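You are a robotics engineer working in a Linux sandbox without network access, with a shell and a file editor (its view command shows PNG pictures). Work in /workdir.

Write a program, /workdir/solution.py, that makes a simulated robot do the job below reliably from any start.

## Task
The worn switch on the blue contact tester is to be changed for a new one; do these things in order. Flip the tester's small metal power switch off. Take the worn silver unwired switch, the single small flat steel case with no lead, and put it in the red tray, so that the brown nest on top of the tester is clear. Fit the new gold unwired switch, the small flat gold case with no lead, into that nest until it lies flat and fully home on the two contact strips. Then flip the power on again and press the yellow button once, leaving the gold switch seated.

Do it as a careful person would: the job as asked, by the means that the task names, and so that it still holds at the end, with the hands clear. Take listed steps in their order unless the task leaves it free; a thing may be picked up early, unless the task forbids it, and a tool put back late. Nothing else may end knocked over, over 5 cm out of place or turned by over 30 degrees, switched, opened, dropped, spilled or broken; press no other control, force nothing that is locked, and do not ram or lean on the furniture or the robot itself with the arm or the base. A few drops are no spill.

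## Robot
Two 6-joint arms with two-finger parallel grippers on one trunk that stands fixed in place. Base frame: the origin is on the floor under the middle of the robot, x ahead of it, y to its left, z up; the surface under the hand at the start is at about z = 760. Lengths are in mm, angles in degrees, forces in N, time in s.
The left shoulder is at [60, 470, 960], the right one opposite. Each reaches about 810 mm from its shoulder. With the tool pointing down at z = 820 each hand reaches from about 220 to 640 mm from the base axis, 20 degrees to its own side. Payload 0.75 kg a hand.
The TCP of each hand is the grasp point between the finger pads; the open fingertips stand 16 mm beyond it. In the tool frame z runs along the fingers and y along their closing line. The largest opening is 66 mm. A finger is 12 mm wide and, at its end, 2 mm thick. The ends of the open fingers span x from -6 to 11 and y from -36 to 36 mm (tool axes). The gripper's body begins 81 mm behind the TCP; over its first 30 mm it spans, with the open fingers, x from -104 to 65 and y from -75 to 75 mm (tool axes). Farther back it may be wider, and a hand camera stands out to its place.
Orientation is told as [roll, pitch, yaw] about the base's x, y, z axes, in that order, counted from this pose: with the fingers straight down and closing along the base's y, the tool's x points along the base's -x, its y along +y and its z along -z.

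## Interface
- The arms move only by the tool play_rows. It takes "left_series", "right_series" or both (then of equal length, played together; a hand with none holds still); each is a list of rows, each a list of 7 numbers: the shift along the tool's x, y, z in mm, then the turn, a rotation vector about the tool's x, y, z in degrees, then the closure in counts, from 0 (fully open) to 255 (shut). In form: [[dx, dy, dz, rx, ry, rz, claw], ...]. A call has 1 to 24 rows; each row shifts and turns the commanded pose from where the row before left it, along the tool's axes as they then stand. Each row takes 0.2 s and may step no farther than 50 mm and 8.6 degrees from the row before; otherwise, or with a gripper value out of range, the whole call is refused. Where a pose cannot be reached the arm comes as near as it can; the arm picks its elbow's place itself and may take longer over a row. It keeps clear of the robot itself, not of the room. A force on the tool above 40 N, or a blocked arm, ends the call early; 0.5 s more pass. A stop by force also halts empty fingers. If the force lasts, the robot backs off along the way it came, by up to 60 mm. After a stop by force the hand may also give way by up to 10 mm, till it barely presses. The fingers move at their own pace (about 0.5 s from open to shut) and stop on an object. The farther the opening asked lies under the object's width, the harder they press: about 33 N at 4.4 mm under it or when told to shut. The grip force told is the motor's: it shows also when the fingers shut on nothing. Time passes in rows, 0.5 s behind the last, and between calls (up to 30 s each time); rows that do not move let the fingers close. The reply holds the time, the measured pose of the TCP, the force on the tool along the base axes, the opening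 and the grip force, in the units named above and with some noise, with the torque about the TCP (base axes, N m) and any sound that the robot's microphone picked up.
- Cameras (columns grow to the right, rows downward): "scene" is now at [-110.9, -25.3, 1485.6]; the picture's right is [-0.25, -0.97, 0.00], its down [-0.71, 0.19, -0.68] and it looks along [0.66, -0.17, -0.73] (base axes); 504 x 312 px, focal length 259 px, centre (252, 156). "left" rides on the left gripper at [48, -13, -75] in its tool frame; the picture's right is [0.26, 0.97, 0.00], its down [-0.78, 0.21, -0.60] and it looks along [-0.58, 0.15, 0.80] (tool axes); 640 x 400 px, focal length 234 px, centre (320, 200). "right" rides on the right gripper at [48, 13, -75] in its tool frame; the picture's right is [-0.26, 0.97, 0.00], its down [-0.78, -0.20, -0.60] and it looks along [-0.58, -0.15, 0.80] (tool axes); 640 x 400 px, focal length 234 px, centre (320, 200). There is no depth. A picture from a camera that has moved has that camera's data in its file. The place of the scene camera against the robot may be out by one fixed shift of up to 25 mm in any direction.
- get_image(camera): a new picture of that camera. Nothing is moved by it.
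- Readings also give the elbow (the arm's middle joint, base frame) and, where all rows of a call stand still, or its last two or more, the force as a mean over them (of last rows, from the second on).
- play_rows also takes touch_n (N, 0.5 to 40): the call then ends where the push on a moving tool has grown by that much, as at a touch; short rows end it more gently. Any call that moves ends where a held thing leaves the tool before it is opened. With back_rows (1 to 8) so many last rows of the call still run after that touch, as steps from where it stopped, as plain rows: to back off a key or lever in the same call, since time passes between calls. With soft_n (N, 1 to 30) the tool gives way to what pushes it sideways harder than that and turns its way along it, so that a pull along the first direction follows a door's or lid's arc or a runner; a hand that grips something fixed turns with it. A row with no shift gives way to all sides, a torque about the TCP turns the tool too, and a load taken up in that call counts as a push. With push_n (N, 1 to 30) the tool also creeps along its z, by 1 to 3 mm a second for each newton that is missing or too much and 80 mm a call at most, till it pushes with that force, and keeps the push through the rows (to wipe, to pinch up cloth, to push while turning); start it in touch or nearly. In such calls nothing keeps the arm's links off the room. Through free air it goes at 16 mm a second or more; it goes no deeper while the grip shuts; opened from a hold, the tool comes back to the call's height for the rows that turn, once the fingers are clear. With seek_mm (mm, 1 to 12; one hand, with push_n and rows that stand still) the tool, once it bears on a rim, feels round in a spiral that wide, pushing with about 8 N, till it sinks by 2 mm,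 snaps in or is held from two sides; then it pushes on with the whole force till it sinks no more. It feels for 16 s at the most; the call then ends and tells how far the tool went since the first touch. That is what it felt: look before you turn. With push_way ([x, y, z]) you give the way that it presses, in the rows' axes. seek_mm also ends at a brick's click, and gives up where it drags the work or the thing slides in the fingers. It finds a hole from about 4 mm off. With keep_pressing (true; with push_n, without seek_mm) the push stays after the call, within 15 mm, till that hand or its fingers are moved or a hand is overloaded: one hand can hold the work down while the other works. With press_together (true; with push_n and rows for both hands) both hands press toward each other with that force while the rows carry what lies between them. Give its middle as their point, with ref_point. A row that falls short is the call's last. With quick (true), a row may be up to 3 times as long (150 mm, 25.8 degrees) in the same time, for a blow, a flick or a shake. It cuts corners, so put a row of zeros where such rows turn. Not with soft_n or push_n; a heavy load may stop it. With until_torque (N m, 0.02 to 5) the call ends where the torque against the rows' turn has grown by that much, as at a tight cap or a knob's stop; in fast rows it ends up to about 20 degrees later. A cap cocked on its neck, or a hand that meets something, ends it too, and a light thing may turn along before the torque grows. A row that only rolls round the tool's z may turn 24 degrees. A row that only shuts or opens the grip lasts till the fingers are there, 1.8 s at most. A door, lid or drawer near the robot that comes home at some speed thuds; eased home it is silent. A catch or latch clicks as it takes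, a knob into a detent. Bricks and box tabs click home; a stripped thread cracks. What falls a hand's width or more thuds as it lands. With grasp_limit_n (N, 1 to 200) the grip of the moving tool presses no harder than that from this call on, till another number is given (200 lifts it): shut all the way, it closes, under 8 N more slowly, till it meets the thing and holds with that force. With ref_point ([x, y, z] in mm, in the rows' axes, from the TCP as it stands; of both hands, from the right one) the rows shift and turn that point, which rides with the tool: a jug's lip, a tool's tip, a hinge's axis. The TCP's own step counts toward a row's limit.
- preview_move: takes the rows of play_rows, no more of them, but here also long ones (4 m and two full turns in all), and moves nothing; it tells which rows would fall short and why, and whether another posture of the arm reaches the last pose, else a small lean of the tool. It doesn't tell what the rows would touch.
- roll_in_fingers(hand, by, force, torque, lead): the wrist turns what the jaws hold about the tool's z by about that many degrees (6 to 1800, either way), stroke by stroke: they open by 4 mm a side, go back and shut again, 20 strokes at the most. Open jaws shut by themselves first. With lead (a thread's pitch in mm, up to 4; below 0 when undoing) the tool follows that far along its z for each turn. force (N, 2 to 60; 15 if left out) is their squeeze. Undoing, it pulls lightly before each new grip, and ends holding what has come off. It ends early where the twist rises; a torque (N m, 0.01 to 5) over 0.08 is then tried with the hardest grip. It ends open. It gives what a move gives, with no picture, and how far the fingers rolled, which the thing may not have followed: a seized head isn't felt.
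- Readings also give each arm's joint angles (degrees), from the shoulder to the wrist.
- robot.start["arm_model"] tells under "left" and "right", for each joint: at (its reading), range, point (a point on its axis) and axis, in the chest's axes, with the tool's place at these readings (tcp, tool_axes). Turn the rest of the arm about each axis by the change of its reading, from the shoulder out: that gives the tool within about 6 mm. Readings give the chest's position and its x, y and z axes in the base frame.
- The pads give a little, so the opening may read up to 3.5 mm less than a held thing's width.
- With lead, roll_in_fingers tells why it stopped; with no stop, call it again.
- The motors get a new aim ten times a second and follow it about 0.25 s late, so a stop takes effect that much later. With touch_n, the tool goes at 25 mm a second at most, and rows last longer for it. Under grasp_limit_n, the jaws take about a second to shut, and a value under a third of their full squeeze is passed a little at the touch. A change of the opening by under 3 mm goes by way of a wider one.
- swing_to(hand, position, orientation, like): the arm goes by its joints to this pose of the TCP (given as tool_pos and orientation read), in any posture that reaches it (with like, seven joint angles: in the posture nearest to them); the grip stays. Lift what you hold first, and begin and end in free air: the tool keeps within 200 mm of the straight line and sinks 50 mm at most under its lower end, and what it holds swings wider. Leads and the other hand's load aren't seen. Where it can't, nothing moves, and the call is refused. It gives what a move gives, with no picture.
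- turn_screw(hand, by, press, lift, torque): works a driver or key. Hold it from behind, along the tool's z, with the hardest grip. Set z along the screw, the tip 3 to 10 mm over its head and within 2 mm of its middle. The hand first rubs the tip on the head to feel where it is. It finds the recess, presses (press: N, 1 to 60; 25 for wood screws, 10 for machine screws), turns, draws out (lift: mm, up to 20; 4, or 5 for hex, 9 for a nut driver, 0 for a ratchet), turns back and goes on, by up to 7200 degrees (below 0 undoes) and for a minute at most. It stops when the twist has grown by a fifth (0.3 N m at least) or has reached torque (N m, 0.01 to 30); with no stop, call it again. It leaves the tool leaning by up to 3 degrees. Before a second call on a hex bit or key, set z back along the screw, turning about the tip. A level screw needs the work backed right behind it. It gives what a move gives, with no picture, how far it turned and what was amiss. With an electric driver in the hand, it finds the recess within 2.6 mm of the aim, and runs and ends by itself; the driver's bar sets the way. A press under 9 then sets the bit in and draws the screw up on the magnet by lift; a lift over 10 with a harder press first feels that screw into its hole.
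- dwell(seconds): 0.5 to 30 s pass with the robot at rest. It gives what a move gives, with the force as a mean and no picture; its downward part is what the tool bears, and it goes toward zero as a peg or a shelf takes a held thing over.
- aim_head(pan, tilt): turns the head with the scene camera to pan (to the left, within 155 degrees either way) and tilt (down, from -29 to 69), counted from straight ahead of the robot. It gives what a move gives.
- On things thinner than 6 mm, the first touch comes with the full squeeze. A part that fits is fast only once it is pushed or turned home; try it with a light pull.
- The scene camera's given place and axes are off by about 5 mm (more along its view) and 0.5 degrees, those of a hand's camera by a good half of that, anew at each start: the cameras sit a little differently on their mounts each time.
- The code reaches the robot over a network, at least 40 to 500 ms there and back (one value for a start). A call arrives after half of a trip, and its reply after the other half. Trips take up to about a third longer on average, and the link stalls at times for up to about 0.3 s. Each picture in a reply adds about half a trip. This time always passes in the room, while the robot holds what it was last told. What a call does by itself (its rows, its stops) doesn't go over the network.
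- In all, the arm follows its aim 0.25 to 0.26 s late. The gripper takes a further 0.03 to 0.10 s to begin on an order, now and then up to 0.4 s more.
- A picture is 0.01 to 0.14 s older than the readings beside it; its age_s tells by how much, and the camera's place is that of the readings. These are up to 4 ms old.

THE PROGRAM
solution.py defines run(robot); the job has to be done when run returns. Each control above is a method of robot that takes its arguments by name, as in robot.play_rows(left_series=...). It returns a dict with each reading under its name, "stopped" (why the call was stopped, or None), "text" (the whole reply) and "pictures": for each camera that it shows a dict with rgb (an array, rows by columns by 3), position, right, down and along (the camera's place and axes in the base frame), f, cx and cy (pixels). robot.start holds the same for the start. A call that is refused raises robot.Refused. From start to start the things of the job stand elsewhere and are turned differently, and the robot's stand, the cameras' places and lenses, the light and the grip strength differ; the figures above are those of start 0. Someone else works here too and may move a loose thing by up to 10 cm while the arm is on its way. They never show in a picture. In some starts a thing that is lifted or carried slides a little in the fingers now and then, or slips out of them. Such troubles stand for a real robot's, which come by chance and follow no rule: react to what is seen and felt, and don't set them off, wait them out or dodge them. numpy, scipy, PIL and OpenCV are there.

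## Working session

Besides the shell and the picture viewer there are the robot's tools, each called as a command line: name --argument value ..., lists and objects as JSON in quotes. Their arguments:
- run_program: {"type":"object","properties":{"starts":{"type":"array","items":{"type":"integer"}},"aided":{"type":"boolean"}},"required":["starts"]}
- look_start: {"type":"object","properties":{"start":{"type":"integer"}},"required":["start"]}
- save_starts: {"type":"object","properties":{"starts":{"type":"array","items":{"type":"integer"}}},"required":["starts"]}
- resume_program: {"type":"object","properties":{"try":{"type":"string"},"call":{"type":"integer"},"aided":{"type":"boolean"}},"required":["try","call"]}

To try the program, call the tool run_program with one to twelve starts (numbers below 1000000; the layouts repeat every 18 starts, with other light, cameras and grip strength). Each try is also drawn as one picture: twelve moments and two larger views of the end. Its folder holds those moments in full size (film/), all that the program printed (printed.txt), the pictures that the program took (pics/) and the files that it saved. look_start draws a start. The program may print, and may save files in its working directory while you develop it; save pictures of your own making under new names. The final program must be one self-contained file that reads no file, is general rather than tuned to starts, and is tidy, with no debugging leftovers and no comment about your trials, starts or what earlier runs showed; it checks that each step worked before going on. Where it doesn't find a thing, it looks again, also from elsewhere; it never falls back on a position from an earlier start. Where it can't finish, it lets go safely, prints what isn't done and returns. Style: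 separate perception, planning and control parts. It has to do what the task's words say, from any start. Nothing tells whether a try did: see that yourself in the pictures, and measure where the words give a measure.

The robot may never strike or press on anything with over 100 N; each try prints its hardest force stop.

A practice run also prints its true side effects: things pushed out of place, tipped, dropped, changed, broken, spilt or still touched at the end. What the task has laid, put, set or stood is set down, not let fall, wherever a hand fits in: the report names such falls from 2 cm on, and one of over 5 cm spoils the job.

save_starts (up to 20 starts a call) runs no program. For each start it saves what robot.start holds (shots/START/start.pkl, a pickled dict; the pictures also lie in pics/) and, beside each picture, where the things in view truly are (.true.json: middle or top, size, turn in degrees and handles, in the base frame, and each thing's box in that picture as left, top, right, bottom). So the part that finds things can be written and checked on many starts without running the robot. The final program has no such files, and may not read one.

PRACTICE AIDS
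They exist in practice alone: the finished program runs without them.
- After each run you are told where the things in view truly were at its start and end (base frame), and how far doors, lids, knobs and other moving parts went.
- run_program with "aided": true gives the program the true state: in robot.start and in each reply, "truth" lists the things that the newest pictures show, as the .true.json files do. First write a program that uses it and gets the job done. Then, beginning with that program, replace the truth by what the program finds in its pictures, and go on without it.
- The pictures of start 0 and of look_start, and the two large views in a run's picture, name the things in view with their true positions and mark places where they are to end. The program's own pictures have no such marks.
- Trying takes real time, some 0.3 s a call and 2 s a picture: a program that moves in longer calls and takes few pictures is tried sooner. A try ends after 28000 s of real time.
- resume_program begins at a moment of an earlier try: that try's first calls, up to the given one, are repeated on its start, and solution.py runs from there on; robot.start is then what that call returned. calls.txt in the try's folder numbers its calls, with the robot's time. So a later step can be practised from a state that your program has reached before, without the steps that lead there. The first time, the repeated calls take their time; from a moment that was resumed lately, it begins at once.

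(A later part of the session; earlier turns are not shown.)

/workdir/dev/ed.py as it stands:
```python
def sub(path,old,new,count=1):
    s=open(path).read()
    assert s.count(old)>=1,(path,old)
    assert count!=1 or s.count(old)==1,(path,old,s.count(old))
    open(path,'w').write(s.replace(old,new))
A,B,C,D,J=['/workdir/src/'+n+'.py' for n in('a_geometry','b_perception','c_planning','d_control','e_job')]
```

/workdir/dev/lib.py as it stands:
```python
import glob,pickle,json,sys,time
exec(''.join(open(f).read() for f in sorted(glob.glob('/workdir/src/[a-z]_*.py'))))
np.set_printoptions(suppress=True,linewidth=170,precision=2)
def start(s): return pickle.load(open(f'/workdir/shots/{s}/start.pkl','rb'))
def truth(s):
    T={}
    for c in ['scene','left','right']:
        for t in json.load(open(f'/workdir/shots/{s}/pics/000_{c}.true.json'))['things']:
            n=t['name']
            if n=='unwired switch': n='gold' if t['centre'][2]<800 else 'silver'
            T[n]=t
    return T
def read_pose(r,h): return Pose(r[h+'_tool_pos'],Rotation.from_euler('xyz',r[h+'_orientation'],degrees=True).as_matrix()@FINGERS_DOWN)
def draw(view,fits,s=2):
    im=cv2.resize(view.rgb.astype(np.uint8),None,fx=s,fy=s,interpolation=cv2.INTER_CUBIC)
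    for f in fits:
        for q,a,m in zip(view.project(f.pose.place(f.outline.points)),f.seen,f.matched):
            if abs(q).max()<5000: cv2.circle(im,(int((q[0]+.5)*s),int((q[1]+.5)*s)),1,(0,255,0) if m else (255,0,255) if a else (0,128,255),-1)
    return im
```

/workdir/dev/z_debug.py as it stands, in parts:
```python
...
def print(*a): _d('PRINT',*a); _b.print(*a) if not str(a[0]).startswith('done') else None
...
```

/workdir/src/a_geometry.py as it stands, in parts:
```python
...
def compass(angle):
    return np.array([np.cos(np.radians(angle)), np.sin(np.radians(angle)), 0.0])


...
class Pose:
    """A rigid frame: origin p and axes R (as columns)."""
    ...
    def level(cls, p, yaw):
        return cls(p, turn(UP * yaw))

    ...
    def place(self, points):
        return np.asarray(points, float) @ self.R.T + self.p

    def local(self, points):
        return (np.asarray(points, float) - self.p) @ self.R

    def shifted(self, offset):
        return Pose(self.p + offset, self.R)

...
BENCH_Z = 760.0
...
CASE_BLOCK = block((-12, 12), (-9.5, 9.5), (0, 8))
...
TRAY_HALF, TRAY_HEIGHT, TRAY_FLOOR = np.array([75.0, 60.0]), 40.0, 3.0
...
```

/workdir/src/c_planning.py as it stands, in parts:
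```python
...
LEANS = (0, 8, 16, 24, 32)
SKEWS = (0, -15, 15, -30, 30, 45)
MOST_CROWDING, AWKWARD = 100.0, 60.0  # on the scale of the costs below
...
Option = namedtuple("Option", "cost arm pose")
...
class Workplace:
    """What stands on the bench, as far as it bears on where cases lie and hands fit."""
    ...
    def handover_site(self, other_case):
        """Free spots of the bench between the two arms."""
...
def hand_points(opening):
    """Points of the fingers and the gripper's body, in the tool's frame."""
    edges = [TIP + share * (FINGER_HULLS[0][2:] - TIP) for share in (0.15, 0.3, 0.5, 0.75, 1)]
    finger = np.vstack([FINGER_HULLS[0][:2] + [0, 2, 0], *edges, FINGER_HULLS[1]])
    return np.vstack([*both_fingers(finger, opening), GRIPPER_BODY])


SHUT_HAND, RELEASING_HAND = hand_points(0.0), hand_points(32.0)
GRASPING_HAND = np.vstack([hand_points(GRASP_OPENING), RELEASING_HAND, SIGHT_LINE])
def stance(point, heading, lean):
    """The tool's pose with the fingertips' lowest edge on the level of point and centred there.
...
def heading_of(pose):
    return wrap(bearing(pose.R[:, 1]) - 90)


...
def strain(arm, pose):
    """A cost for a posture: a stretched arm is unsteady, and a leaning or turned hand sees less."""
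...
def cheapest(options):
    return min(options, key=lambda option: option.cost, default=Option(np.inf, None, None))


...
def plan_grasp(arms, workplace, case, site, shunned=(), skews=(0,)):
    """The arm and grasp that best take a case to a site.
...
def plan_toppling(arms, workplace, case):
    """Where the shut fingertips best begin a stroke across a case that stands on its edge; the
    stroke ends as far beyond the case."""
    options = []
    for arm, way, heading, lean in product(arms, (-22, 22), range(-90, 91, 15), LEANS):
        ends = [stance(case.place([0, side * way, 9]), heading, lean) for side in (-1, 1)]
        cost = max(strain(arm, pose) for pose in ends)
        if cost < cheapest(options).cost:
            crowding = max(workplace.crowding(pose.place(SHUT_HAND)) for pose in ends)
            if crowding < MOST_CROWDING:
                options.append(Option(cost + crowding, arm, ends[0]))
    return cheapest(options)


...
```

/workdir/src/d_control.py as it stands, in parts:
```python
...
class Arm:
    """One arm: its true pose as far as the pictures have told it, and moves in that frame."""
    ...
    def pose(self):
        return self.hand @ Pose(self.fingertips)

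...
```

```bash
cd /workdir && awk '/^ look#47 /{f=1} f{print; n++} /^ look#48 /{exit}' runs/036_start13/trace.txt | cut -c1-150; echo; awk '/^ look#76 /{f=1} f{print; n++} /^ look#77 /{exit}' runs/036_start17/trace.txt | cut -c1-150; grep -h -B1 -A1 "^PLANTOPPLE" runs/036_start*/trace.txt | grep PLANTOPPLE | cut -c1-110 | grep -v "inf None" | head -12
```

```text
 look#47 l tip[-147.5 -264.6   41.3] h-30 l19 w65.8
  true [-161. -303.  -63.] y-1 t90 [-124.  -87.  -72.] y113 t0
  tray [-143.6 -361.1  -72. ] y-84.4 t0.0
FOUND [-162.9 -299.3  -69. ] y173.1 t0.0 q1.75 on edge
TOPPLE
PLANTOPPLE 72 ('right', -75, 16, array([-165.6, -321.1,  -58.6])) [-162.9 -299.3  -69. ] y173.1 t0.0
   move t290.9 l tip[-232.   116.8  207.4] h0 l1 w65.8 miss [-1.   3.2 -0.6]  
  grip 0 r tip[-238.7 -592.7  206.1] h0 l1 w0.0
   move t299.3 r tip[-166.9 -326.3  -44.8] h-75 l17 w0.0 miss [-1.2 -5.  -6.2]  
   move t300.7 r tip[-165.3 -325.4  -62.3] h-75 l17 w0.0 miss [ 0.4 -4.2 -3.7]  
   move nudge t301.7 r tip[-166.8 -324.6  -62.2] h-75 l16 w0.0 miss [-1.  -3.4 -3.6]
   move nudge t302.7 r tip[-164.6 -320.5  -57.4] h-75 l16 w0.0 miss [1.  0.7 1.2]
   move t304.4 r tip[-159.5 -277.7  -59.8] h-75 l16 w0.0 miss [ 0.9 -0.1 -1.2]  
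LET_GO
   move t307.1 r tip[-168.2 -250.3   39.4] h-75 l16 w0.0 miss [-2.4  2.  -3.6]  
  leads [[-156.0, -307.0], [-163.0, -299.0], [-166.0, -301.0], [-159.0, -302.0]]
LOCATE silver
   move t310.9 r tip[-207.6 -294.2   40.1] h0 l1 w0.0 miss [-2.3 -0.1 -2.9]  
  grip 66 r tip[-206.7 -294.9   40. ] h0 l0 w66.0
 look#48 r tip[-207.2 -294.9   40.2] h0 l0 w66.0

 look#76 r tip[ -67.4 -132.7   41.8] h-45 l1 w65.8
  correct [0.2 0.3 0.7] [-0.2  0.2  0.1] doubt 5
  true [ -92. -187.  -63.] y-16 t90 [-146.   21.  -72.] y-107 t0
  tray [-141.2 -217.8  -72. ] y-24.2 t0.0
  cases 760 | [ -37.3 -200.2  -72. ] y179.7 t0.0 q1.50 silver crowded
FOUND [ -92.3 -185.9  -69. ] y163.1 t0.0 q1.75 on edge
TOPPLE
PLANTOPPLE 91 ('right', -75, 24, array([ -98.7, -207. ,  -58. ])) [ -92.3 -185.9  -69. ] y163.1 t0.0
  grip 0 r tip[ -65.8 -131.6   42.4] h-45 l1 w0.0
   move t620.4 r tip[ -97.7 -207.2  -39.3] h-75 l24 w0.0 miss [ 1.  -0.1 -1.4]  
   move t621.9 r tip[ -98.8 -209.   -60.9] h-75 l24 w0.0 miss [-0.1 -2.  -3. ]  
   move t623.8 r tip[ -85.4 -167.7  -62.1] h-75 l24 w0.0 miss [ 0.5 -2.7 -4.1]  
LET_GO
   move t626.0 r tip[ -97.3 -127.2   36.2] h-75 l25 w0.0 miss [-1.5  0.6 -6.9]  
  leads [[-91.0, -189.0], [-92.0, -186.0], [-95.0, -185.0], [-92.0, -186.0], [-62.0, -162.0], [-183.0, -254.0], [-50.0, -178.0], [-50.0, -178.0]]
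LOCATE silver
   move t630.2 r tip[-137.  -168.2   40.1] h-0 l0 w0.0 miss [-1.  0. -3.]  
  grip 66 r tip[-138.1 -168.    40.7] h-0 l0 w66.1
 look#77 r tip[-138.2 -168.1   40.4] h-0 l0 w66.1
PLANTOPPLE 72 ('right', -75, 16, array([-165.6, -321.1,  -58.6])) [-162.9 -299.3  -69. ] y173.1 t0.0
PLANTOPPLE 5 ('right', 30, 8, array([-241.4, -106.9,  -62.3])) [-239.3  -85.   -72. ] y174.5 t0.0
PLANTOPPLE 4 ('right', 30, 8, array([-155.8,  -61.7,  -62.3])) [-134.5  -56.2  -72. ] y104.6 t0.0
PLANTOPPLE 4 ('right', 15, 0, array([-168.1,  -53.7,  -63. ])) [-146.2  -55.2  -72. ] y86.3 t0.0
PLANTOPPLE 91 ('right', -75, 24, array([ -98.7, -207. ,  -58. ])) [ -92.3 -185.9  -69. ] y163.1 t0.0
```

```bash
cd /workdir && python3 - <<'E'
exec(open('dev/ed.py').read())
sub(C,'''        ends = [stance(case.place([0, side * way, 9]), heading, lean) for side in (-1, 1)]
        cost = max(strain(arm, pose) for pose in ends)
        if cost < cheapest(options).cost:
            crowding = max(workplace.crowding(pose.place(SHUT_HAND)) for pose in ends)
            if crowding < MOST_CROWDING:
                options.append(Option(cost + crowding, arm, ends[0]))
''','''        stroke = [stance(case.place([0, y, 9]), heading, lean) for y in np.linspace(-way, way, 4)]
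        cost = max(strain(arm, pose) for pose in stroke[::3])
        if cost < cheapest(options).cost:
            crowding = max(workplace.crowding(pose.place(SHUT_HAND)) for pose in stroke)
            if crowding < MOST_CROWDING:
                options.append(Option(cost + crowding, arm, stroke[0]))
''')
E
cat > dev/t60.py <<'E'
exec(open('/workdir/dev/lib.py').read())
rng=np.random.default_rng(0)
class R: pass
res=[]
for s in (12,13,15,17):
    r=R(); r.start=start(s); arms=[Arm(r,h) for h in('left','right')]; T=truth(s)
    tester=Pose.level(np.array(T['tester nest']['top'])+[0,0,2],0); tray=Pose.level(np.r_[T['parts tray']['centre'][:2],760],T['parts tray']['yaw'])
    W=Workplace(tester,tray,np.zeros((1,3))); hs=W.handover_site(np.array(T['gold']['centre']))
    def clear(P):
        low=P[P[:,2]<BENCH_Z+TRAY_HEIGHT+2]; return (TRAY_HALF-3-abs(tray.local(low)[:,:2])).min()
    W0=Workplace(tester,Pose([0,2000,760]),np.zeros((1,3)))
    for k in range(25):
        while True:
            c=Pose.level([rng.uniform(-75,75),rng.uniform(-60,60),3],rng.uniform(0,180))
            if (abs(c.place(CASE_BLOCK)[:,:2])<TRAY_HALF-3).all(): break
        case=tray@c; row=[plan_grasp(arms,W,case,hs,(),SKEWS).cost<np.inf]
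        poses=[p for p in (stance(case.p,case.yaw+t+sk,l) for t in(0,90,180,270) for sk in SKEWS for l in LEANS) if min(strain(a,p) for a in arms)<np.inf and W0.crowding(p.place(GRASPING_HAND))<100]
        for op,offs in((48,[0]),(36,[0]),(48,[0,-5,5]),(36,[0,-5,5])):
            H=hand_points(op); row.append(max([clear(p.shifted(o*compass(heading_of(p))).place(H)) for p in poses for o in offs]))
        res.append(row)
res=np.array(res,float); print('now',res[:,0].mean())
for th in(4,0,-4,-8,-12): print(th,(res[:,1:]>th).mean(0))
E
time python3 dev/t60.py
```

```text
now 0.67
4 [0.78 0.87 0.85 0.91]
0 [0.87 0.92 0.9  0.94]
-4 [0.91 0.94 0.93 0.96]
-8 [0.94 0.99 0.97 0.99]
-12 [0.98 1.   0.99 1.  ]
real	0m13.024s
user	0m13.004s
sys	0m0.068s
```

```bash
cd /workdir && ls && cat dev/build.sh && wc -l src/*.py && ls runs | tail -5
```

```text
__pycache__
dev
pics
runs
shots
solution.py
solution_034.py
src
src_bak_020
src_bak_027
src_bak_029
src_bak_031
src_bak_033
start0
#!/bin/bash
# usage: build.sh [files to append]
cd /workdir
cat src/[a-z]*.py "$@" > solution.py
python3 -m py_compile solution.py && wc -l solution.py
  187 src/a_geometry.py
  541 src/b_perception.py
  300 src/c_planning.py
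  267 src/d_control.py
  545 src/e_job.py
 1840 total
035_start66
036_start12
036_start13
036_start15
036_start17
```

```bash
cd /workdir && cat src/c_planning.py
```

```text
# ======================================================================================
# Planning
# ======================================================================================

TRAVEL_Z = BENCH_Z + 115.0
GRASP_OPENING = 48.0
LEANS = (0, 8, 16, 24, 32)
SKEWS = (0, -15, 15, -30, 30, 45)
MOST_CROWDING, AWKWARD = 100.0, 60.0  # on the scale of the costs below

# Where a case may be set down: spots for the middle of its underside, each with a cost, the
# yaws that it may have there, and by how much it may tilt as it touches down.
Site = namedtuple("Site", "spots yaws tilts")
Option = namedtuple("Option", "cost arm pose")


class Chain:
    """The kinematics of one arm, in the frame of its motors' readings."""

    USED = [0, 1, 3, 4, 5, 6]

    def __init__(self, start, side):
        model = start["arm_model"][side]
        chest = Pose(start["chest position"], np.array(start["chest axes"], float).T)
        axes = np.array(model["axis"], float)[self.USED] @ chest.R.T
        self.axes = axes / length(axes)[:, None]
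        self.points = chest.place(model["point"])[self.USED]
        self.home = np.array(model["at"], float)[self.USED]
        tool_axes = Rotation.from_matrix(np.array(model["tool_axes"], float).T).as_matrix()
        self.tool = chest @ Pose(model["tcp"], tool_axes)
        self.shoulder, elbow, wrist = self.points[[1, 2, 4]]
        self.wrist = self.tool.local(wrist)
        self.arm_length = length(elbow - self.shoulder) + length(wrist - elbow)

    def forward(self, joints):
        """The tool's pose and its Jacobian (mm and degrees per degree)."""
        carried, axes, points = Pose([0, 0, 0]), [], []
        for axis, point, R in zip(self.axes, self.points,
                                  turn(self.axes * (joints - self.home)[:, None])):
            axes.append(carried.R @ axis)
            points.append(carried.place(point))
            carried = carried @ Pose(point - R @ point, R)
        tool = carried @ self.tool
        return tool, np.hstack([np.radians(np.cross(axes, tool.p - points)), axes]).T

    def spare_reach(self, pose):
        return self.arm_length - length(pose.place(self.wrist) - self.shoulder)

    def within_reach(self, pose):
        """The pose, drawn in towards the shoulder if it would stretch the arm too far."""
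        outwards = pose.place(self.wrist) - self.shoulder
        return pose.shifted(outwards / length(outwards) * min(0, self.spare_reach(pose) - 6))

    def inverse(self, pose, guess):
        """The joints near guess that give this pose."""
        joints = np.array(guess, float)
        for _ in range(40):
            tool, jacobian = self.forward(joints)
            error = tool.displacement_to(pose)
            if abs(error).max() < 0.02:
                break
            step = np.linalg.solve(jacobian.T @ jacobian + 1e-4 * np.eye(6), jacobian.T @ error)
            joints += step / max(1.0, abs(step).max() / 20)
        return wrap(joints)

    def posture(self, pose):
        """The joints for a pose with the elbow up and the forearm hardly rolled."""
        guess = self.home.copy()
        guess[0] += self.axes[0, 2] * wrap(self.outwards(pose) - self.outwards(self.tool))
        guess[5] += bearing(self.forward(guess)[0].R[:, 1]) - bearing(pose.R[:, 1])
        return self.inverse(self.within_reach(pose), guess)

    def outwards(self, pose):
        return bearing(pose.place(self.wrist) - self.shoulder)


class Workplace:
    """What stands on the bench, as far as it bears on where cases lie and hands fit."""

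    def __init__(self, tester, tray, clutter):
        self.tester, self.tray = tester, tray
        self.clutter = cKDTree(clutter[:, :2])

    def over_tester(self, points, margin=0.0):
        return between(self.tester.local(points), HOUSING_X, HOUSING_Y, margin)

    def over_nest(self, points, margin=0.0):
        return (abs(self.tester.local(points)[..., :2]) < NEST_HALF + margin).all(-1)

    def over_tray(self, points, margin=0.0):
        return (abs(self.tray.local(points)[..., :2]) < TRAY_HALF + margin).all(-1)

    def over_pocket(self, point):
        """Whether a case that has its middle here lies about in the pocket."""
        return abs(self.tester.local(point)[:2]).max() < 4.5

    def in_clutter(self, points, margin):
        return np.less(self.clutter.query(points[..., :2])[0], margin)

    def support(self, point):
        """Height of what a case would lie on at this point, leaving the pocket aside."""
        if self.over_tester(point):
            return self.tester.p[2] + (0 if self.over_nest(point) else PANEL_Z)
        return BENCH_Z + (TRAY_FLOOR if self.over_tray(point) else 0)

    def relief(self, points, margin):
        """Height of the tallest obstacle within margin of each point."""
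        local, rim = self.tester.local(points), self.tester.p[2]
        tray_walls = self.over_tray(points, margin) & ~self.over_tray(points, -7 - margin)
        lever_top = rim + LEVER_PIVOT[2] + LEVER_LENGTH
        obstacles = [
            (length((local - LEVER_PIVOT)[..., :2]) < 9 + margin, lever_top),
            (between(local, HEATER_X, HEATER_Y, margin), rim + HEATER_Z),
            (length((local - BUTTON_TOP)[..., :2]) < 12 + margin, rim),
            (self.over_nest(points, margin), rim),
            (self.over_tester(points, margin), rim + PANEL_Z),
            (tray_walls, BENCH_Z + TRAY_HEIGHT)]
        return np.select(*zip(*obstacles), BENCH_Z)

    def open_floor(self, point, margin=0.0):
        """Whether a point lies over the bench or the tray's floor, this far from all walls."""
        local = self.tester.local(point)
        return (self.relief(point, margin) <= BENCH_Z and local[0] > BENCH_FRONT_X + margin
                and not between(local, SLOT_X, SLOT_Y, 0))

    def crowding(self, points):
        """A cost for how far these points of a hand reach into or near other things."""
        depths = [np.clip(self.relief(points, margin) - points[:, 2], 0, 10).max()
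                  for margin in (4, 9, 16)]
        wires = self.in_clutter(points, 10) & (points[:, 2] < BENCH_Z + 75)
        return np.dot(depths, [20, 4, 1]) + 150 * wires.mean()

    def nest_site(self):
        yaws = self.tester.yaw + np.array([90, 270])
        return Site([(self.tester.place(POCKET_Z * UP), 0)], yaws, [0])

    def tray_site(self):
        offsets = lattice((1, 1, 0), 1.0) * [30, 16, 0]
        spots = list(zip(self.tray.place(offsets + TRAY_FLOOR * UP), length(offsets) / 4))
        return Site(spots, np.arange(0, 360, 30), [0, -12, 12])

    def handover_site(self, other_case):
        """Free spots of the bench between the two arms."""
        points = lattice((45, 105, 0), 15.0) + [345, 15, BENCH_Z]
        room = np.minimum(self.clutter.query(points[:, :2])[0], length(points - other_case))
        costs = np.maximum(0, 80 - room) + abs(points[:, 1]) / 10 + abs(points[:, 0] - 335) / 5
        for margin in (20, 40, 60, 80):
            costs += 25 * (self.over_tray(points, margin) | self.over_tester(points, margin))
        return Site([(points[index], 0) for index in np.argsort(costs)[:2]], [90, 270], [0])


def hand_points(opening):
    """Points of the fingers and the gripper's body, in the tool's frame."""
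    edges = [TIP + share * (FINGER_HULLS[0][2:] - TIP) for share in (0.15, 0.3, 0.5, 0.75, 1)]
    finger = np.vstack([FINGER_HULLS[0][:2] + [0, 2, 0], *edges, FINGER_HULLS[1]])
    return np.vstack([*both_fingers(finger, opening), GRIPPER_BODY])


SHUT_HAND, RELEASING_HAND = hand_points(0.0), hand_points(32.0)
GRASPING_HAND = np.vstack([hand_points(GRASP_OPENING), RELEASING_HAND, SIGHT_LINE])


def stance(point, heading, lean):
    """The tool's pose with the fingertips' lowest edge on the level of point and centred there.

    The camera is behind the fingers as seen along heading, the closing line is level and across
    it, and the fingertips lean ahead by lean.
    """
    axes = turn(UP * heading) @ turn([0, -lean, 0]) @ FINGERS_DOWN
    return Pose(point + UP * TIP_HALF_WIDTH * abs(axes[2, 0]) - axes @ TIP, axes)


def heading_of(pose):
    return wrap(bearing(pose.R[:, 1]) - 90)


def raised(pose):
    """The pose drawn back along the fingers until they are clear of everything on the bench."""
    shortfall = max(0.0, TRAVEL_Z - pose.place(TIP)[2])
    return pose.shifted(pose.R[:, 2] * shortfall / pose.R[2, 2])


def trunk_gap(pose):
    """How much nearer to the robot's trunk a hand at this pose could come."""
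    return pose.place([0, 0, -120])[0] - np.interp(abs(heading_of(pose)), (0, 40), (212, 234))


def strain(arm, pose):
    """A cost for a posture: a stretched arm is unsteady, and a leaning or turned hand sees less."""
    reading = arm.as_reading(pose)
    spare, gap = arm.chain.spare_reach(reading), trunk_gap(reading)
    roll = abs(wrap(heading_of(pose) - arm.chain.outwards(reading)))
    if spare < 12 or gap < 0 or roll > 150:
        return np.inf
    return (max(0, 65 - spare, spare - 270) ** 2 / 40 + max(0, 20 - gap) + pose.tilt ** 2 / 50
            + heading_of(pose) ** 2 / 800 + roll / 15)


def cheapest(options):
    return min(options, key=lambda option: option.cost, default=Option(np.inf, None, None))


def plan_setting_down(arm, workplace, site, twist, lean):
    """How to set down a case that was gripped with this lean and twist (heading less its yaw)."""
    options = []
    for (spot, cost), yaw, tilt in product(site.spots, site.yaws, site.tilts):
        if 0 <= lean + tilt <= LEANS[-1] + 1:
            pose = stance(spot, yaw + twist, lean + tilt)
            options.append(Option(cost + abs(tilt) / 2 + strain(arm, pose), arm, pose))
    best = cheapest([])
    for cost, _, pose in sorted(options, key=lambda option: option.cost):
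        if cost < best.cost:
            crowding = workplace.crowding(pose.place(RELEASING_HAND))
            best = cheapest([best, Option(cost + crowding, arm, pose)])
    return best


def plan_delivery(arm, workplace, site):
    """The tool's pose that sets the case in this arm's hand down at a site, or None."""
    hand = arm.load.inverse()
    pose = plan_setting_down(arm, workplace, site, heading_of(hand), min(hand.tilt, LEANS[-1])).pose
    if pose is None:
        return None
    return pose.shifted(pose.R @ (TIP - arm.load.p) - UP * TIP_HALF_WIDTH * abs(pose.R[2, 0]))


def plan_grasp(arms, workplace, case, site, shunned=(), skews=(0,)):
    """The arm and grasp that best take a case to a site.

    Shunned grasps have failed before; skews are the angles at which the pads may meet the case.
    """
    options = []
    for skew, lean, arm, twist in product(skews, LEANS, arms, (0, 90, 180, 270)):
        pose = stance(np.r_[case.p[:2], workplace.support(case.p)], case.yaw + twist + skew, lean)
        failures = sum(length(turn_between(pose.R, axes)) < 30 for axes in shunned)
        cost = strain(arm, pose) + 40 * failures + 8 * abs(skew)
        if cost < cheapest(options).cost:
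            crowding = workplace.crowding(pose.place(GRASPING_HAND))
            cost += crowding if crowding < MOST_CROWDING else np.inf
        if cost < cheapest(options).cost:
            cost += plan_setting_down(arm, workplace, site, twist, lean).cost
            options.append(Option(cost, arm, pose))
    return cheapest(options)


def plan_transfer(arms, workplace, sighting, goal, handover, shunned):
    """A grasp and a site: the goal itself, or the handover site if going direct is too awkward
    or the case has to be tipped onto its face there."""
    case, on_edge = sighting.pose, sighting.metal == ON_EDGE
    direct = cheapest([]) if on_edge else plan_grasp(arms, workplace, case, goal, shunned)
    if direct.cost > AWKWARD:
        stopover = plan_grasp(arms, workplace, case, handover, shunned, SKEWS)
        onward = plan_grasp(arms, workplace, Pose.level(handover.spots[0][0], 90), goal)
        if stopover.cost + onward.cost + 30 < direct.cost:
            return stopover, handover
    return direct, goal


def plan_toppling(arms, workplace, case):
    """Where the shut fingertips best begin a stroke across a case that stands on its edge; the
    stroke ends as far beyond the case."""
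    options = []
    for arm, way, heading, lean in product(arms, (-22, 22), range(-90, 91, 15), LEANS):
        stroke = [stance(case.place([0, y, 9]), heading, lean) for y in np.linspace(-way, way, 4)]
        cost = max(strain(arm, pose) for pose in stroke[::3])
        if cost < cheapest(options).cost:
            crowding = max(workplace.crowding(pose.place(SHUT_HAND)) for pose in stroke)
            if crowding < MOST_CROWDING:
                options.append(Option(cost + crowding, arm, stroke[0]))
    return cheapest(options)


def search_pattern(leads):
    """Points to look at for a lost thing: the leads, round the first, then all over the bench."""
    leads = np.array(leads)
    likely = leads[distinct_best(-np.arange(len(leads)), leads, 4, 30.0)]
    around = leads[0] + np.array([[55, 0, 0], [-70, 0, 0], [20, 90, 0], [20, -90, 0], [110, 0, 0]])
    everywhere = lattice((70, 280, 0), 70.0)[::2] + [340, 30, BENCH_Z]
    return [*likely, *around, *sorted(everywhere, key=lambda point: length(point - leads[0]))]


def plan_vantage(arms, target, height, swing=0.0, holding=False):
    """A pose this high over target from which the camera sees it between the open fingers, or
    beneath what they hold; swing turns the view for a look from elsewhere."""
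    options = []
    for arm, lean, heading in product(arms, range(0, 51, 10), range(-60, 61, 15)):
        pose = stance(target, heading, lean)
        sight = pose.R @ (TIP + [30 if holding else 6, 0, 0] - arm.camera)
        pose = pose.shifted(sight * max(height, TRAVEL_Z - target[2]) / sight[2])
        pose = pose.shifted([max(0, 15 - trunk_gap(arm.as_reading(pose))), 0, 0])
        options.append(Option(strain(arm, pose) + abs(heading - swing) / 2.5, arm, pose))
    return cheapest(options)


def plan_touch(arms, point, headings):
    """The easiest way to bring the fingertips to a point, with one of these headings."""
    poses = [stance(point, heading, lean) for heading in headings for lean in range(0, 41, 5)]
    return cheapest(Option(strain(arm, pose), arm, pose) for arm in arms for pose in poses)
```

```bash
cd /workdir && cat src/e_job.py
```

```text
# ======================================================================================
# The job
# ======================================================================================

OTHER = {"silver": "gold", "gold": "silver"}
SWINGS = (0, 0, 30, -45, 45)


class Trouble(Exception):
    """A step cannot be finished."""


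class Mishap(Exception):
    """A case was missed or lost, and has to be looked for again."""


def expect(condition, otherwise):
    if not condition:
        raise Mishap(otherwise)


class Job:
    """The steps of the job; each one looks at its own outcome before it returns."""

    def __init__(self, robot):
        self.robot = robot
        self.arms = [Arm(robot, side) for side in ("left", "right")]
        self.workplace, self.overview = None, None
        self.leads = {}  # for each case, the places where it may lie, likeliest first
        self.seatings = 0

    @property
    def tester(self):
        return self.workplace.tester

    # ---- looking ----

    def look_from_head(self):
        for arm in self.arms:
            arm.park()
        picture = self.robot.get_image(camera="scene")["pictures"]["scene"]
        return View(picture, camera_pose(picture))

    def survey(self):
        """Find the tray and the tester from above, then the tester exactly with a hand's camera."""
        for pan, tilt in ((0, 47), (20, 42), (-20, 52), (0, 35)):
            self.robot.aim_head(pan=pan, tilt=tilt)
            view = self.look_from_head()
            tray = find_tray(view, Pose([400, 0, BENCH_Z]), 400)
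            if tray is None:
                continue
            view.hide([tray.place(TRAY_BLOCK * 1.15)])
            for rough in search_tester(view):
                tester = self.confirm_tester(rough)
                if tester is not None:
                    view.pose = view.pose.shifted(tester.p - rough.p)
                    self.map_bench(view, tester, tray.shifted(tester.p - rough.p))
                    return
        raise Trouble("the tester and the red tray were not both found")

    def map_bench(self, view, tester, tray):
        """Note the clutter in a view from above, and the spots that may be the gold case."""
        view.hide([tester.place(HOUSING)])
        self.workplace, self.overview = Workplace(tester, tray, find_clutter(view)), view
        spots = [spot for spot in find_spots(view, BENCH_Z + 4, WARM, 30, 20)
                 if not self.workplace.in_clutter(spot, 25) and self.within_reach(spot)]
        self.leads = {"silver": [tester.p], "gold": spots[:4] or [tester.p]}

    def confirm_tester(self, rough):
        """The tester's level pose, by which all else is measured from here on, or None."""
        for swing in (0, -35):
            _, arm, pose = plan_vantage(self.arms, rough.place(TESTER_MIDDLE), 130, swing)
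            if arm is None:
                break
            self.clear_way(arm)
            arm.travel(pose)
            seen = track_tester(arm.look(), rough, 45)
            if seen is not None:
                tester = Pose.level(np.r_[seen.p[:2], rough.p[2]], seen.yaw)
                arm.correct(tester @ seen.inverse())
                return tester
        return None

    def clear_way(self, arm):
        for other in self.arms:
            if other is not arm:
                other.park()

    def use(self, arm):
        """Make way for an arm and, the first time, measure it against the tester."""
        self.clear_way(arm)
        if len(arm.calibration.sightings) < 2:
            self.view_tester(arm, height=120, swings=(30, -30, 0))
            self.view_tester(arm)

    def sight(self, arm):
        """A view for which the tester has set the arm's pose right; None if it is not made out."""
        view = arm.look()
        doubt = arm.calibration.doubt(arm.joints)
        seen = track_tester(view, self.tester, doubt) or track_tester(view, self.tester, 30)
        if seen is None:
            return None
        error = self.tester @ seen.inverse()
        arm.correct(error)
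        view.pose = error @ view.pose
        return view

    def approach(self, arm, pose):
        """Go to a pose near the tester and measure the arm there, or else from farther back."""
        for back in (0, 45, 90):
            arm.travel(pose.shifted(-back * pose.R @ arm.mount.R[:, 2]))
            if self.sight(arm):
                break
        if back:
            arm.travel(pose)

    def view_tester(self, arm, height=75, swings=(0, 30, -30), target=TESTER_MIDDLE):
        """A good view of the tester's top between the wide open fingers."""
        for attempt, swing in enumerate(swings):
            vantage = plan_vantage([arm], self.tester.place(target), height + 20 * attempt, swing)
            if vantage.cost == np.inf:
                continue
            arm.travel(vantage.pose)
            arm.grip(FULL_OPENING)
            view = self.sight(arm)
            if view is not None:
                return view
        raise Trouble(f"the {arm.side} camera does not make out the tester")

    def display(self, arm):
        for swings in ((0, 30, -30), (30, -30), (-30, 0)):
            view = self.view_tester(arm, swings=swings, target=DISPLAY_MIDDLE - [15, 0, 0])
            ink = read_display(view, self.tester)
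            if ink is not None:
                return ink
        raise Trouble("the display cannot be read")

    def cases_near(self, view, point, span):
        """Sightings of cases round a point, each on whatever it would lie on there."""
        place, sightings = self.workplace, []
        if not place.over_tester(point, -span):
            floor = BENCH_Z if place.over_tester(point) else place.support(point)
            found = find_cases(view, np.r_[point[:2], floor], span)
            sightings = [case for case in found if case.alone and place.open_floor(case.pose.p, -4)]
        if place.over_tester(point, span):
            for level in self.tester.p[2] + np.array([0, PANEL_Z]):
                found = find_cases(view, np.r_[point[:2], level], span)
                sightings += [case for case in found if abs(place.support(case.pose.p) - level) < 4]
        return sightings

    def resting_pose(self, view, case):
        """A sighted case's pose once it is moved along the line of sight onto what bears it."""
        place = self.workplace
        level = self.tester.p[2] + POCKET_Z if place.over_pocket(case.p) else place.support(case.p)
        return case.shifted((level - case.p[2]) * view.sight_line(case.p))

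    def standing_pose(self, view, oddment):
        """The pose of the foot of a case on its edge; in the tray, whose red its faces mirror,
        only its top stands out."""
        floor = self.workplace.support(oddment.p)
        level = floor + (21 if self.workplace.over_tray(oddment.p) else 10)
        middle = oddment.p + (level - oddment.p[2]) * view.sight_line(oddment.p)
        return Pose(np.r_[middle[:2], floor], oddment.R)

    def look_down(self, point, swing):
        """Take the handiest arm's camera over a point; returns the arm and its view, or None."""
        vantage = plan_vantage([arm for arm in self.arms if not arm.parked], point, 70, swing)
        if vantage.cost > 45:
            vantage = plan_vantage(self.arms, point, 70, swing)
        if vantage.cost == np.inf:
            return None
        arm = vantage.arm
        self.use(arm)
        arm.travel(vantage.pose)
        arm.grip(FULL_OPENING)
        view = self.sight(arm) if self.workplace.over_tester(point, 30) else None
        return arm, view or arm.look()

    def candidates(self, view, point, metal):
        """What a view shows round a point that may be the silver or the gold case."""
        place = self.workplace
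        if place.over_tray(point, 60):
            self.sight_tray(view)
        sightings = [case._replace(pose=self.resting_pose(view, case.pose))
                     for case in self.cases_near(view, point, 130)]
        others = [case.pose.p for case in sightings] + [self.leads[OTHER[metal]][0]]
        view.hide([self.tester.place(HOUSING), self.tester.place(HEATER)])
        for oddment in find_oddments(view, np.r_[point[:2], BENCH_Z + 10], 130):
            pose = self.standing_pose(view, oddment)
            if place.open_floor(pose.p) and length((others - pose.p)[:, :2]).min() > 20:
                sightings.append(Sighting(pose, 1.75, ON_EDGE, True))
        return [sighting for sighting in sightings if may_be(sighting, metal, self.leads[metal])]

    def novelties(self, other_case):
        """The clearest spots between the parked hands where something new lies on the bench."""
        return [spot for spot in find_novelties(self.overview, self.look_from_head())
                if abs(spot[1]) < 450 and length((spot - other_case)[:2]) > 60
                and self.workplace.open_floor(spot) and self.within_reach(spot)][:3]

    def within_reach(self, point):
        return plan_touch(self.arms, point, (-45, 0, 45)).cost < np.inf

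    def locate(self, metal, tried):
        """Look for a case, settling for a fainter sighting the longer it takes, and doubting the
        places already tried; returns the sighting and the arm that looked last."""
        place, leads = self.workplace, self.leads[metal]
        found, likeliest = [], leads[:1]

        def places_to_look():
            points = search_pattern(leads)
            yield from points[:3]
            novelties = self.novelties(self.leads[OTHER[metal]][0])
            leads.extend(novelties)
            likeliest.extend(novelties)
            yield from novelties + points[3:]

        def promise(sighting):
            return (sighting.quality - length(likeliest - sighting.pose.p).min() / 400
                    - 0.25 * sum(length(sighting.pose.p - point) < 10 for point in tried))

        for number, point in enumerate(places_to_look()):
            if number > 0 and place.in_clutter(point, 60):
                continue
            looked = self.look_down(np.r_[point[:2], place.support(point)], SWINGS[number % 5])
            if looked is None:
                continue
            arm, view = looked
            found += self.candidates(view, point, metal)
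            best = max(found, key=promise, default=None)
            if best and promise(best) > 1.8 - 0.08 * number:
                leads.insert(1, best.pose.p)
                return best, arm
        raise Trouble(f"the {metal} switch was not found")

    def sight_tray(self, view):
        """Note where the tray stands, if this view shows it."""
        tray = find_tray(view, self.workplace.tray, 160)
        self.workplace.tray = tray or self.workplace.tray
        return tray is not None

    def locate_tray(self, arm):
        """Look for the tray beneath the case in the hand, first from where the hand is."""
        for number, point in enumerate([None, *search_pattern([self.workplace.tray.p])[:7]]):
            if point is not None:
                vantage = plan_vantage([arm], point, 160, (30, 0, -30)[number % 3], holding=True)
                if vantage.cost == np.inf:
                    continue
                self.carry(arm, vantage.pose)
            view = arm.look()
            view.hide([(arm.pose @ arm.load).place(CASE_BLOCK * 1.2)])
            if self.sight_tray(view):
                return True
        return False

    def silver_is_in_tray(self, arm, case):
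        """Whether one and the same view shows the tray and this case within its walls."""
        return (self.workplace.over_tray(case.p, 60) and self.sight_tray(arm.look())
                and self.workplace.over_tray(case.p))

    def gold_is_seated(self, arm):
        """Whether the gold case is seen, from three sides, to lie flat on the pocket's floor; the
        more often it has been felt to go home, the less the views have to prove."""
        views = [self.view_tester(arm, 45, (swing, swing / 2, 0), np.zeros(3))
                 for swing in (0, -50, 50)]
        return seating_margin(views, self.tester) > -0.02 * np.clip(self.seatings - 1, 0, 4)

    # ---- the tester's controls ----

    def switch_power(self, on):
        """Flip the lever, each time a little farther, until the display is lit or blank."""
        headings = self.tester.yaw + np.array([-90, -75, -60, 60, 75, 90])
        cost, arm, pose = plan_touch(self.arms, self.tester.place(LEVER_PIVOT + 12 * UP), headings)
        if cost == np.inf:
            raise Trouble("the power switch is out of reach")
        self.use(arm)
        for height, beyond in ((17, 2), (16, 4), (14, 6), (12, 6)):
            self.flip_lever(arm, pose.R, 1 if on else -1, height, beyond)
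            if shows_text(self.display(arm)) == on:
                return
        raise Trouble("the display does not follow the power switch")

    def flip_lever(self, arm, axes, way, height, beyond):
        """Draw the lever over with the pad of the finger behind it, at a height above its pivot
        and to so far beyond its middle."""
        opening = 36.0
        behind = -np.sign(way * self.tester.R[:, 0] @ axes[:, 1])
        pad = TIP + [0, behind * opening / 2, -6]

        def pad_at(along, rise=0):
            point = self.tester.place(LEVER_PIVOT + [way * along, 0, height + rise])
            return Pose(point - axes @ pad, axes)

        self.approach(arm, pad_at(-20, 25))
        arm.grip(opening)
        arm.settle(pad_at(-20, 1), across=2.0, upright=3.0)
        self.sight(arm)
        arm.move(pad_at(-15))
        arm.settle(pad_at(-13), across=2.0)
        arm.move(pad_at(-5))
        arm.move(pad_at(beyond))
        arm.move(pad_at(-8, 5), pad_at(-8, 30))

    def press_button(self):
        """Press the button; press again only if it has neither clicked nor changed the display."""
        top = self.tester.place(BUTTON_TOP)
        cost, arm, pose = plan_touch(self.arms, top, range(-45, 46, 15))
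        if cost == np.inf:
            raise Trouble("the yellow button is out of reach")
        self.use(arm)
        before = self.display(arm)
        clicks = arm.clicks
        for press in (8, 12, 16):
            self.approach(arm, pose.shifted(22 * UP))
            arm.grip(0)
            arm.settle(pose.shifted(7 * UP), across=2.0)
            arm.move(pose.shifted(-4 * UP), press=press)
            arm.move(pose.shifted(30 * UP))
            if not same_text(before, self.display(arm)):
                return
            if arm.clicks > clicks:
                break
        raise Trouble("the display does not answer the yellow button")

    # ---- the cases ----

    def aim_at_case(self, arm, grasp, case, span):
        """Look at a case from close by; returns it and the grasp moved along with it."""
        on_tester = self.workplace.over_tester(case.p)
        view = self.sight(arm) if on_tester else arm.look()
        expect(view, "the tester was not made out")
        sightings = self.cases_near(view, case.p, span)
        if metal_of(view, case) == "glare" and (on_tester or not sightings):
            return case, grasp
        expect(sightings, "the case was not seen there")
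        seen = self.resting_pose(view, max(sightings, key=lambda sighting: sighting.quality).pose)
        turned = wrap(seen.yaw - case.yaw, 90)
        expect(abs(turned) < 25, "the case was seen turned")
        foot = np.r_[seen.p[:2], self.workplace.support(seen.p)]
        return seen, stance(foot, heading_of(grasp) + turned, grasp.tilt)

    def feel_support(self, arm, grasp, case):
        """Set the open fingertips down beside a case to learn the hand's true height; returns
        how far the case then lies from where it was seen."""
        arm.settle(grasp.shifted(11 * UP), across=2.5, upright=4.0)
        sight = (arm.hand @ arm.mount).p - case.p
        rebound = arm.touch_down(grasp, 10)
        expect(rebound is not None, "the fingertips did not come down beside the case")
        rise = grasp.p[2] - arm.pose.p[2] + rebound
        expect(rise > -6, "the fingertips met something beside the case")
        arm.correct_height(rise)
        return rise * (UP - sight / sight[2])

    def pick(self, arm, grasp, sighting):
        """Take hold of a case by its upper part, so that the fingertips stay out of the pocket."""
        case, flat = sighting.pose, sighting.metal != ON_EDGE
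        arm.grip(GRASP_OPENING)
        expect(arm.travel(grasp.shifted(30 * UP)), "the hand was stopped on its way to the case")
        if flat:
            case, grasp = self.aim_at_case(arm, grasp, case, 40)
            expect(arm.settle(grasp.shifted(13 * UP), 2.5, 4.0), "the hand was stopped")
            case, grasp = self.aim_at_case(arm, grasp, case, 15)
        if not self.workplace.over_nest(case.p):
            drift = self.feel_support(arm, grasp, case)
            case, grasp = case.shifted(drift), grasp.shifted(drift)
        height = max(1.8, case.p[2] + 3.0 - self.workplace.support(case.p))
        self.close_on(arm, grasp.shifted(height * UP), case, CASE_SIZE[1 if flat else 2])

    def close_on(self, arm, grasp, case, narrowest):
        """Shut the fingers on a case, anew if the hand has crept up, and note how it is held."""
        for _ in range(3):
            arm.grip(GRASP_OPENING)
            arm.settle(grasp, across=2.0, upright=1.1)
            arm.grip(0)
            if arm.pose.p[2] < grasp.p[2] + 2:
                break
        arm.origin = arm.pose
        square = abs(wrap(heading_of(grasp) - case.yaw, 90)) < 8
        widest = CASE_SIZE[0] + 2 if square else length(CASE_SIZE)
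        expect(narrowest - 3.5 < arm.opening < widest, "the fingers did not close on the case")
        lengthwise = arm.opening + 1.3 > CASE_SIZE[:2].mean()
        arm.load = arm.pose.inverse() @ Pose.level(case.p, heading_of(arm.pose) + 90 * lengthwise)
        arm.load.p[1] = 0.0

    def topple(self, case):
        """Tip a case that stands on its edge onto its face; False if there is no room for that."""
        cost, arm, start = plan_toppling(self.arms, self.workplace, case)
        if cost == np.inf:
            return False
        self.use(arm)
        arm.grip(0)
        if arm.travel(start.shifted(20 * UP)) and arm.settle(start, across=3.0, upright=3.0):
            arm.move(start.shifted((case.p - start.place(TIP)) * [2, 2, 0]))
        self.let_go(arm)
        return True

    def carry(self, arm, goal):
        for _ in range(3):
            whole = arm.travel(goal)
            expect(arm.holding, "the case slipped from the fingers")
            if whole:
                break

    def lower(self, arm, pose):
        """Bring the held case down until something bears it, near a pose of the tool."""
        self.carry(arm, pose.shifted(18 * UP))
        arm.settle(pose.shifted(14 * UP), across=4.0, upright=5.0)
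        arm.touch_down(pose.shifted(4 * UP), 30)

    def let_go(self, arm):
        """Open the fingers a little from a hold, without wedging them, and draw them back."""
        if arm.holding:
            wanted = min(max(arm.opening + 10, 30), FULL_OPENING)
            arm.grip(wanted)
            if arm.opening < wanted - 2:
                arm.grip(arm.opening - 0.3)
        clear = arm.pose.shifted(14 * UP)
        arm.move(clear, raised(clear))

    def lay_in_tray(self, arm):
        """Set the held case on the tray's floor; False if the tray is not found within reach."""
        place = self.workplace
        for _ in range(5):
            pose = plan_delivery(arm, place, place.tray_site())
            if pose is None:
                break
            expected = place.tray
            self.carry(arm, raised(pose))
            if not self.locate_tray(arm):
                break
            moved = place.tray.p - expected.p
            if length(moved) < 12 and abs(wrap(place.tray.yaw - expected.yaw, 180)) < 12:
                self.lower(arm, pose.shifted(moved))
                return True
        return False

    def aim_at_pocket(self, arm, axes):
        """The tool's pose that centres the held case in the pocket, and the room it has now."""
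        view = self.sight(arm)
        expect(arm.holding, "the case slipped from the fingers")
        expect(view, "the tester was not made out")
        arm.load = fit_held_case(view, arm.pose, arm.load)
        goal = Pose(self.tester.place(POCKET_Z * UP) - axes @ arm.load.p, axes)
        return goal, room_in_pocket(self.tester.inverse() @ arm.pose @ arm.load)

    def seat(self, arm):
        """Press the held case into the pocket, steering by where it and the nest are seen."""
        pose = plan_delivery(arm, self.workplace, self.workplace.nest_site())
        if pose is None:
            return False
        self.carry(arm, pose.shifted(28 * UP))
        goal, _ = self.aim_at_pocket(arm, pose.R)
        arm.settle(goal.shifted(10 * UP))
        goal, _ = self.aim_at_pocket(arm, pose.R)
        for _ in range(5):
            arm.settle(goal.shifted(7 * UP), across=0.9)
            rebound = arm.touch_down(goal, 10)
            goal, room = self.aim_at_pocket(arm, pose.R)
            if rebound is not None and rebound < 1.5 and room > 1.2:
                self.seatings += 1
                break
        return True

    def lay_aside(self, arm, site):
        """Set the held case down at a site on the bench, or else where it was taken from."""
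        pose = plan_delivery(arm, self.workplace, site)
        self.lower(arm, arm.origin if pose is None else pose)

    def bring(self, metal, goal_site, deliver, arrived):
        """Take a case to its goal, from hand to hand by way of the bench if need be, and go on
        until it is seen there.  One that merely fell there is set down anew, if a hand fits in."""
        place, leads = self.workplace, self.leads[metal]
        tried, shunned, set_down = [], [], True
        for attempt in range(14):
            sighting, arm = self.locate(metal, tried)
            case = sighting.pose
            tried.append(case.p)
            there = arrived(arm, case)
            if there and (set_down or attempt > 7):
                return
            if sighting.metal == ON_EDGE and self.topple(case):
                continue
            handover = place.handover_site(self.leads[OTHER[metal]][0])
            (cost, arm, grasp), site = plan_transfer(
                self.arms, place, sighting, goal_site(), handover, shunned)
            if cost == np.inf:
                if there and len(tried) > 1:
                    return
                if sighting.quality > 1.9 and len(tried) > 1:
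                    raise Trouble(f"the {metal} switch lies where the fingers do not fit in")
                continue
            self.use(arm)
            shunned.append(grasp.R)
            try:
                self.pick(arm, grasp, sighting)
                tried, shunned = [], []
                if site is handover or not deliver(arm):
                    self.lay_aside(arm, handover)
            except Mishap as mishap:
                print(f"{metal} switch: {mishap}; looking again")
                self.unburden(arm)
            if not tried:
                leads[:], set_down = [arm.pose.place(TIP)], arm.holding
            self.let_go(arm)
        raise Trouble(f"the {metal} switch could not be put in its place")

    def unburden(self, arm):
        """If the hand holds a case aloft, put it back where it came from."""
        if arm.holding and arm.origin and length(arm.pose.p - arm.origin.p) > 5:
            with suppress(Mishap):
                self.lower(arm, arm.origin)

    def discard_silver(self):
        self.bring("silver", self.workplace.tray_site, self.lay_in_tray, self.silver_is_in_tray)

    def fit_gold(self):
        self.bring("gold", self.workplace.nest_site, self.seat,
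                   lambda arm, case: self.workplace.over_nest(case.p) and self.gold_is_seated(arm))

    def withdraw(self):
        for arm in self.arms:
            if arm.holding:
                self.unburden(arm)
                self.let_go(arm)
            arm.park()
            arm.grip(FULL_OPENING)


def run(robot):
    job = Job(robot)
    steps = [("find the tester", job.survey),
             ("switch the power off", lambda: job.switch_power(False)),
             ("put the silver switch in the red tray", job.discard_silver),
             ("seat the gold switch in the nest", job.fit_gold),
             ("switch the power on", lambda: job.switch_power(True)),
             ("press the yellow button", job.press_button)]
    try:
        while steps:
            steps[0][1]()
            print("done:", steps.pop(0)[0])
    except (Trouble, robot.Refused) as trouble:
        print(f"stopped because {trouble}; not done:", ", ".join(name for name, _ in steps))
    finally:
        job.withdraw()
```

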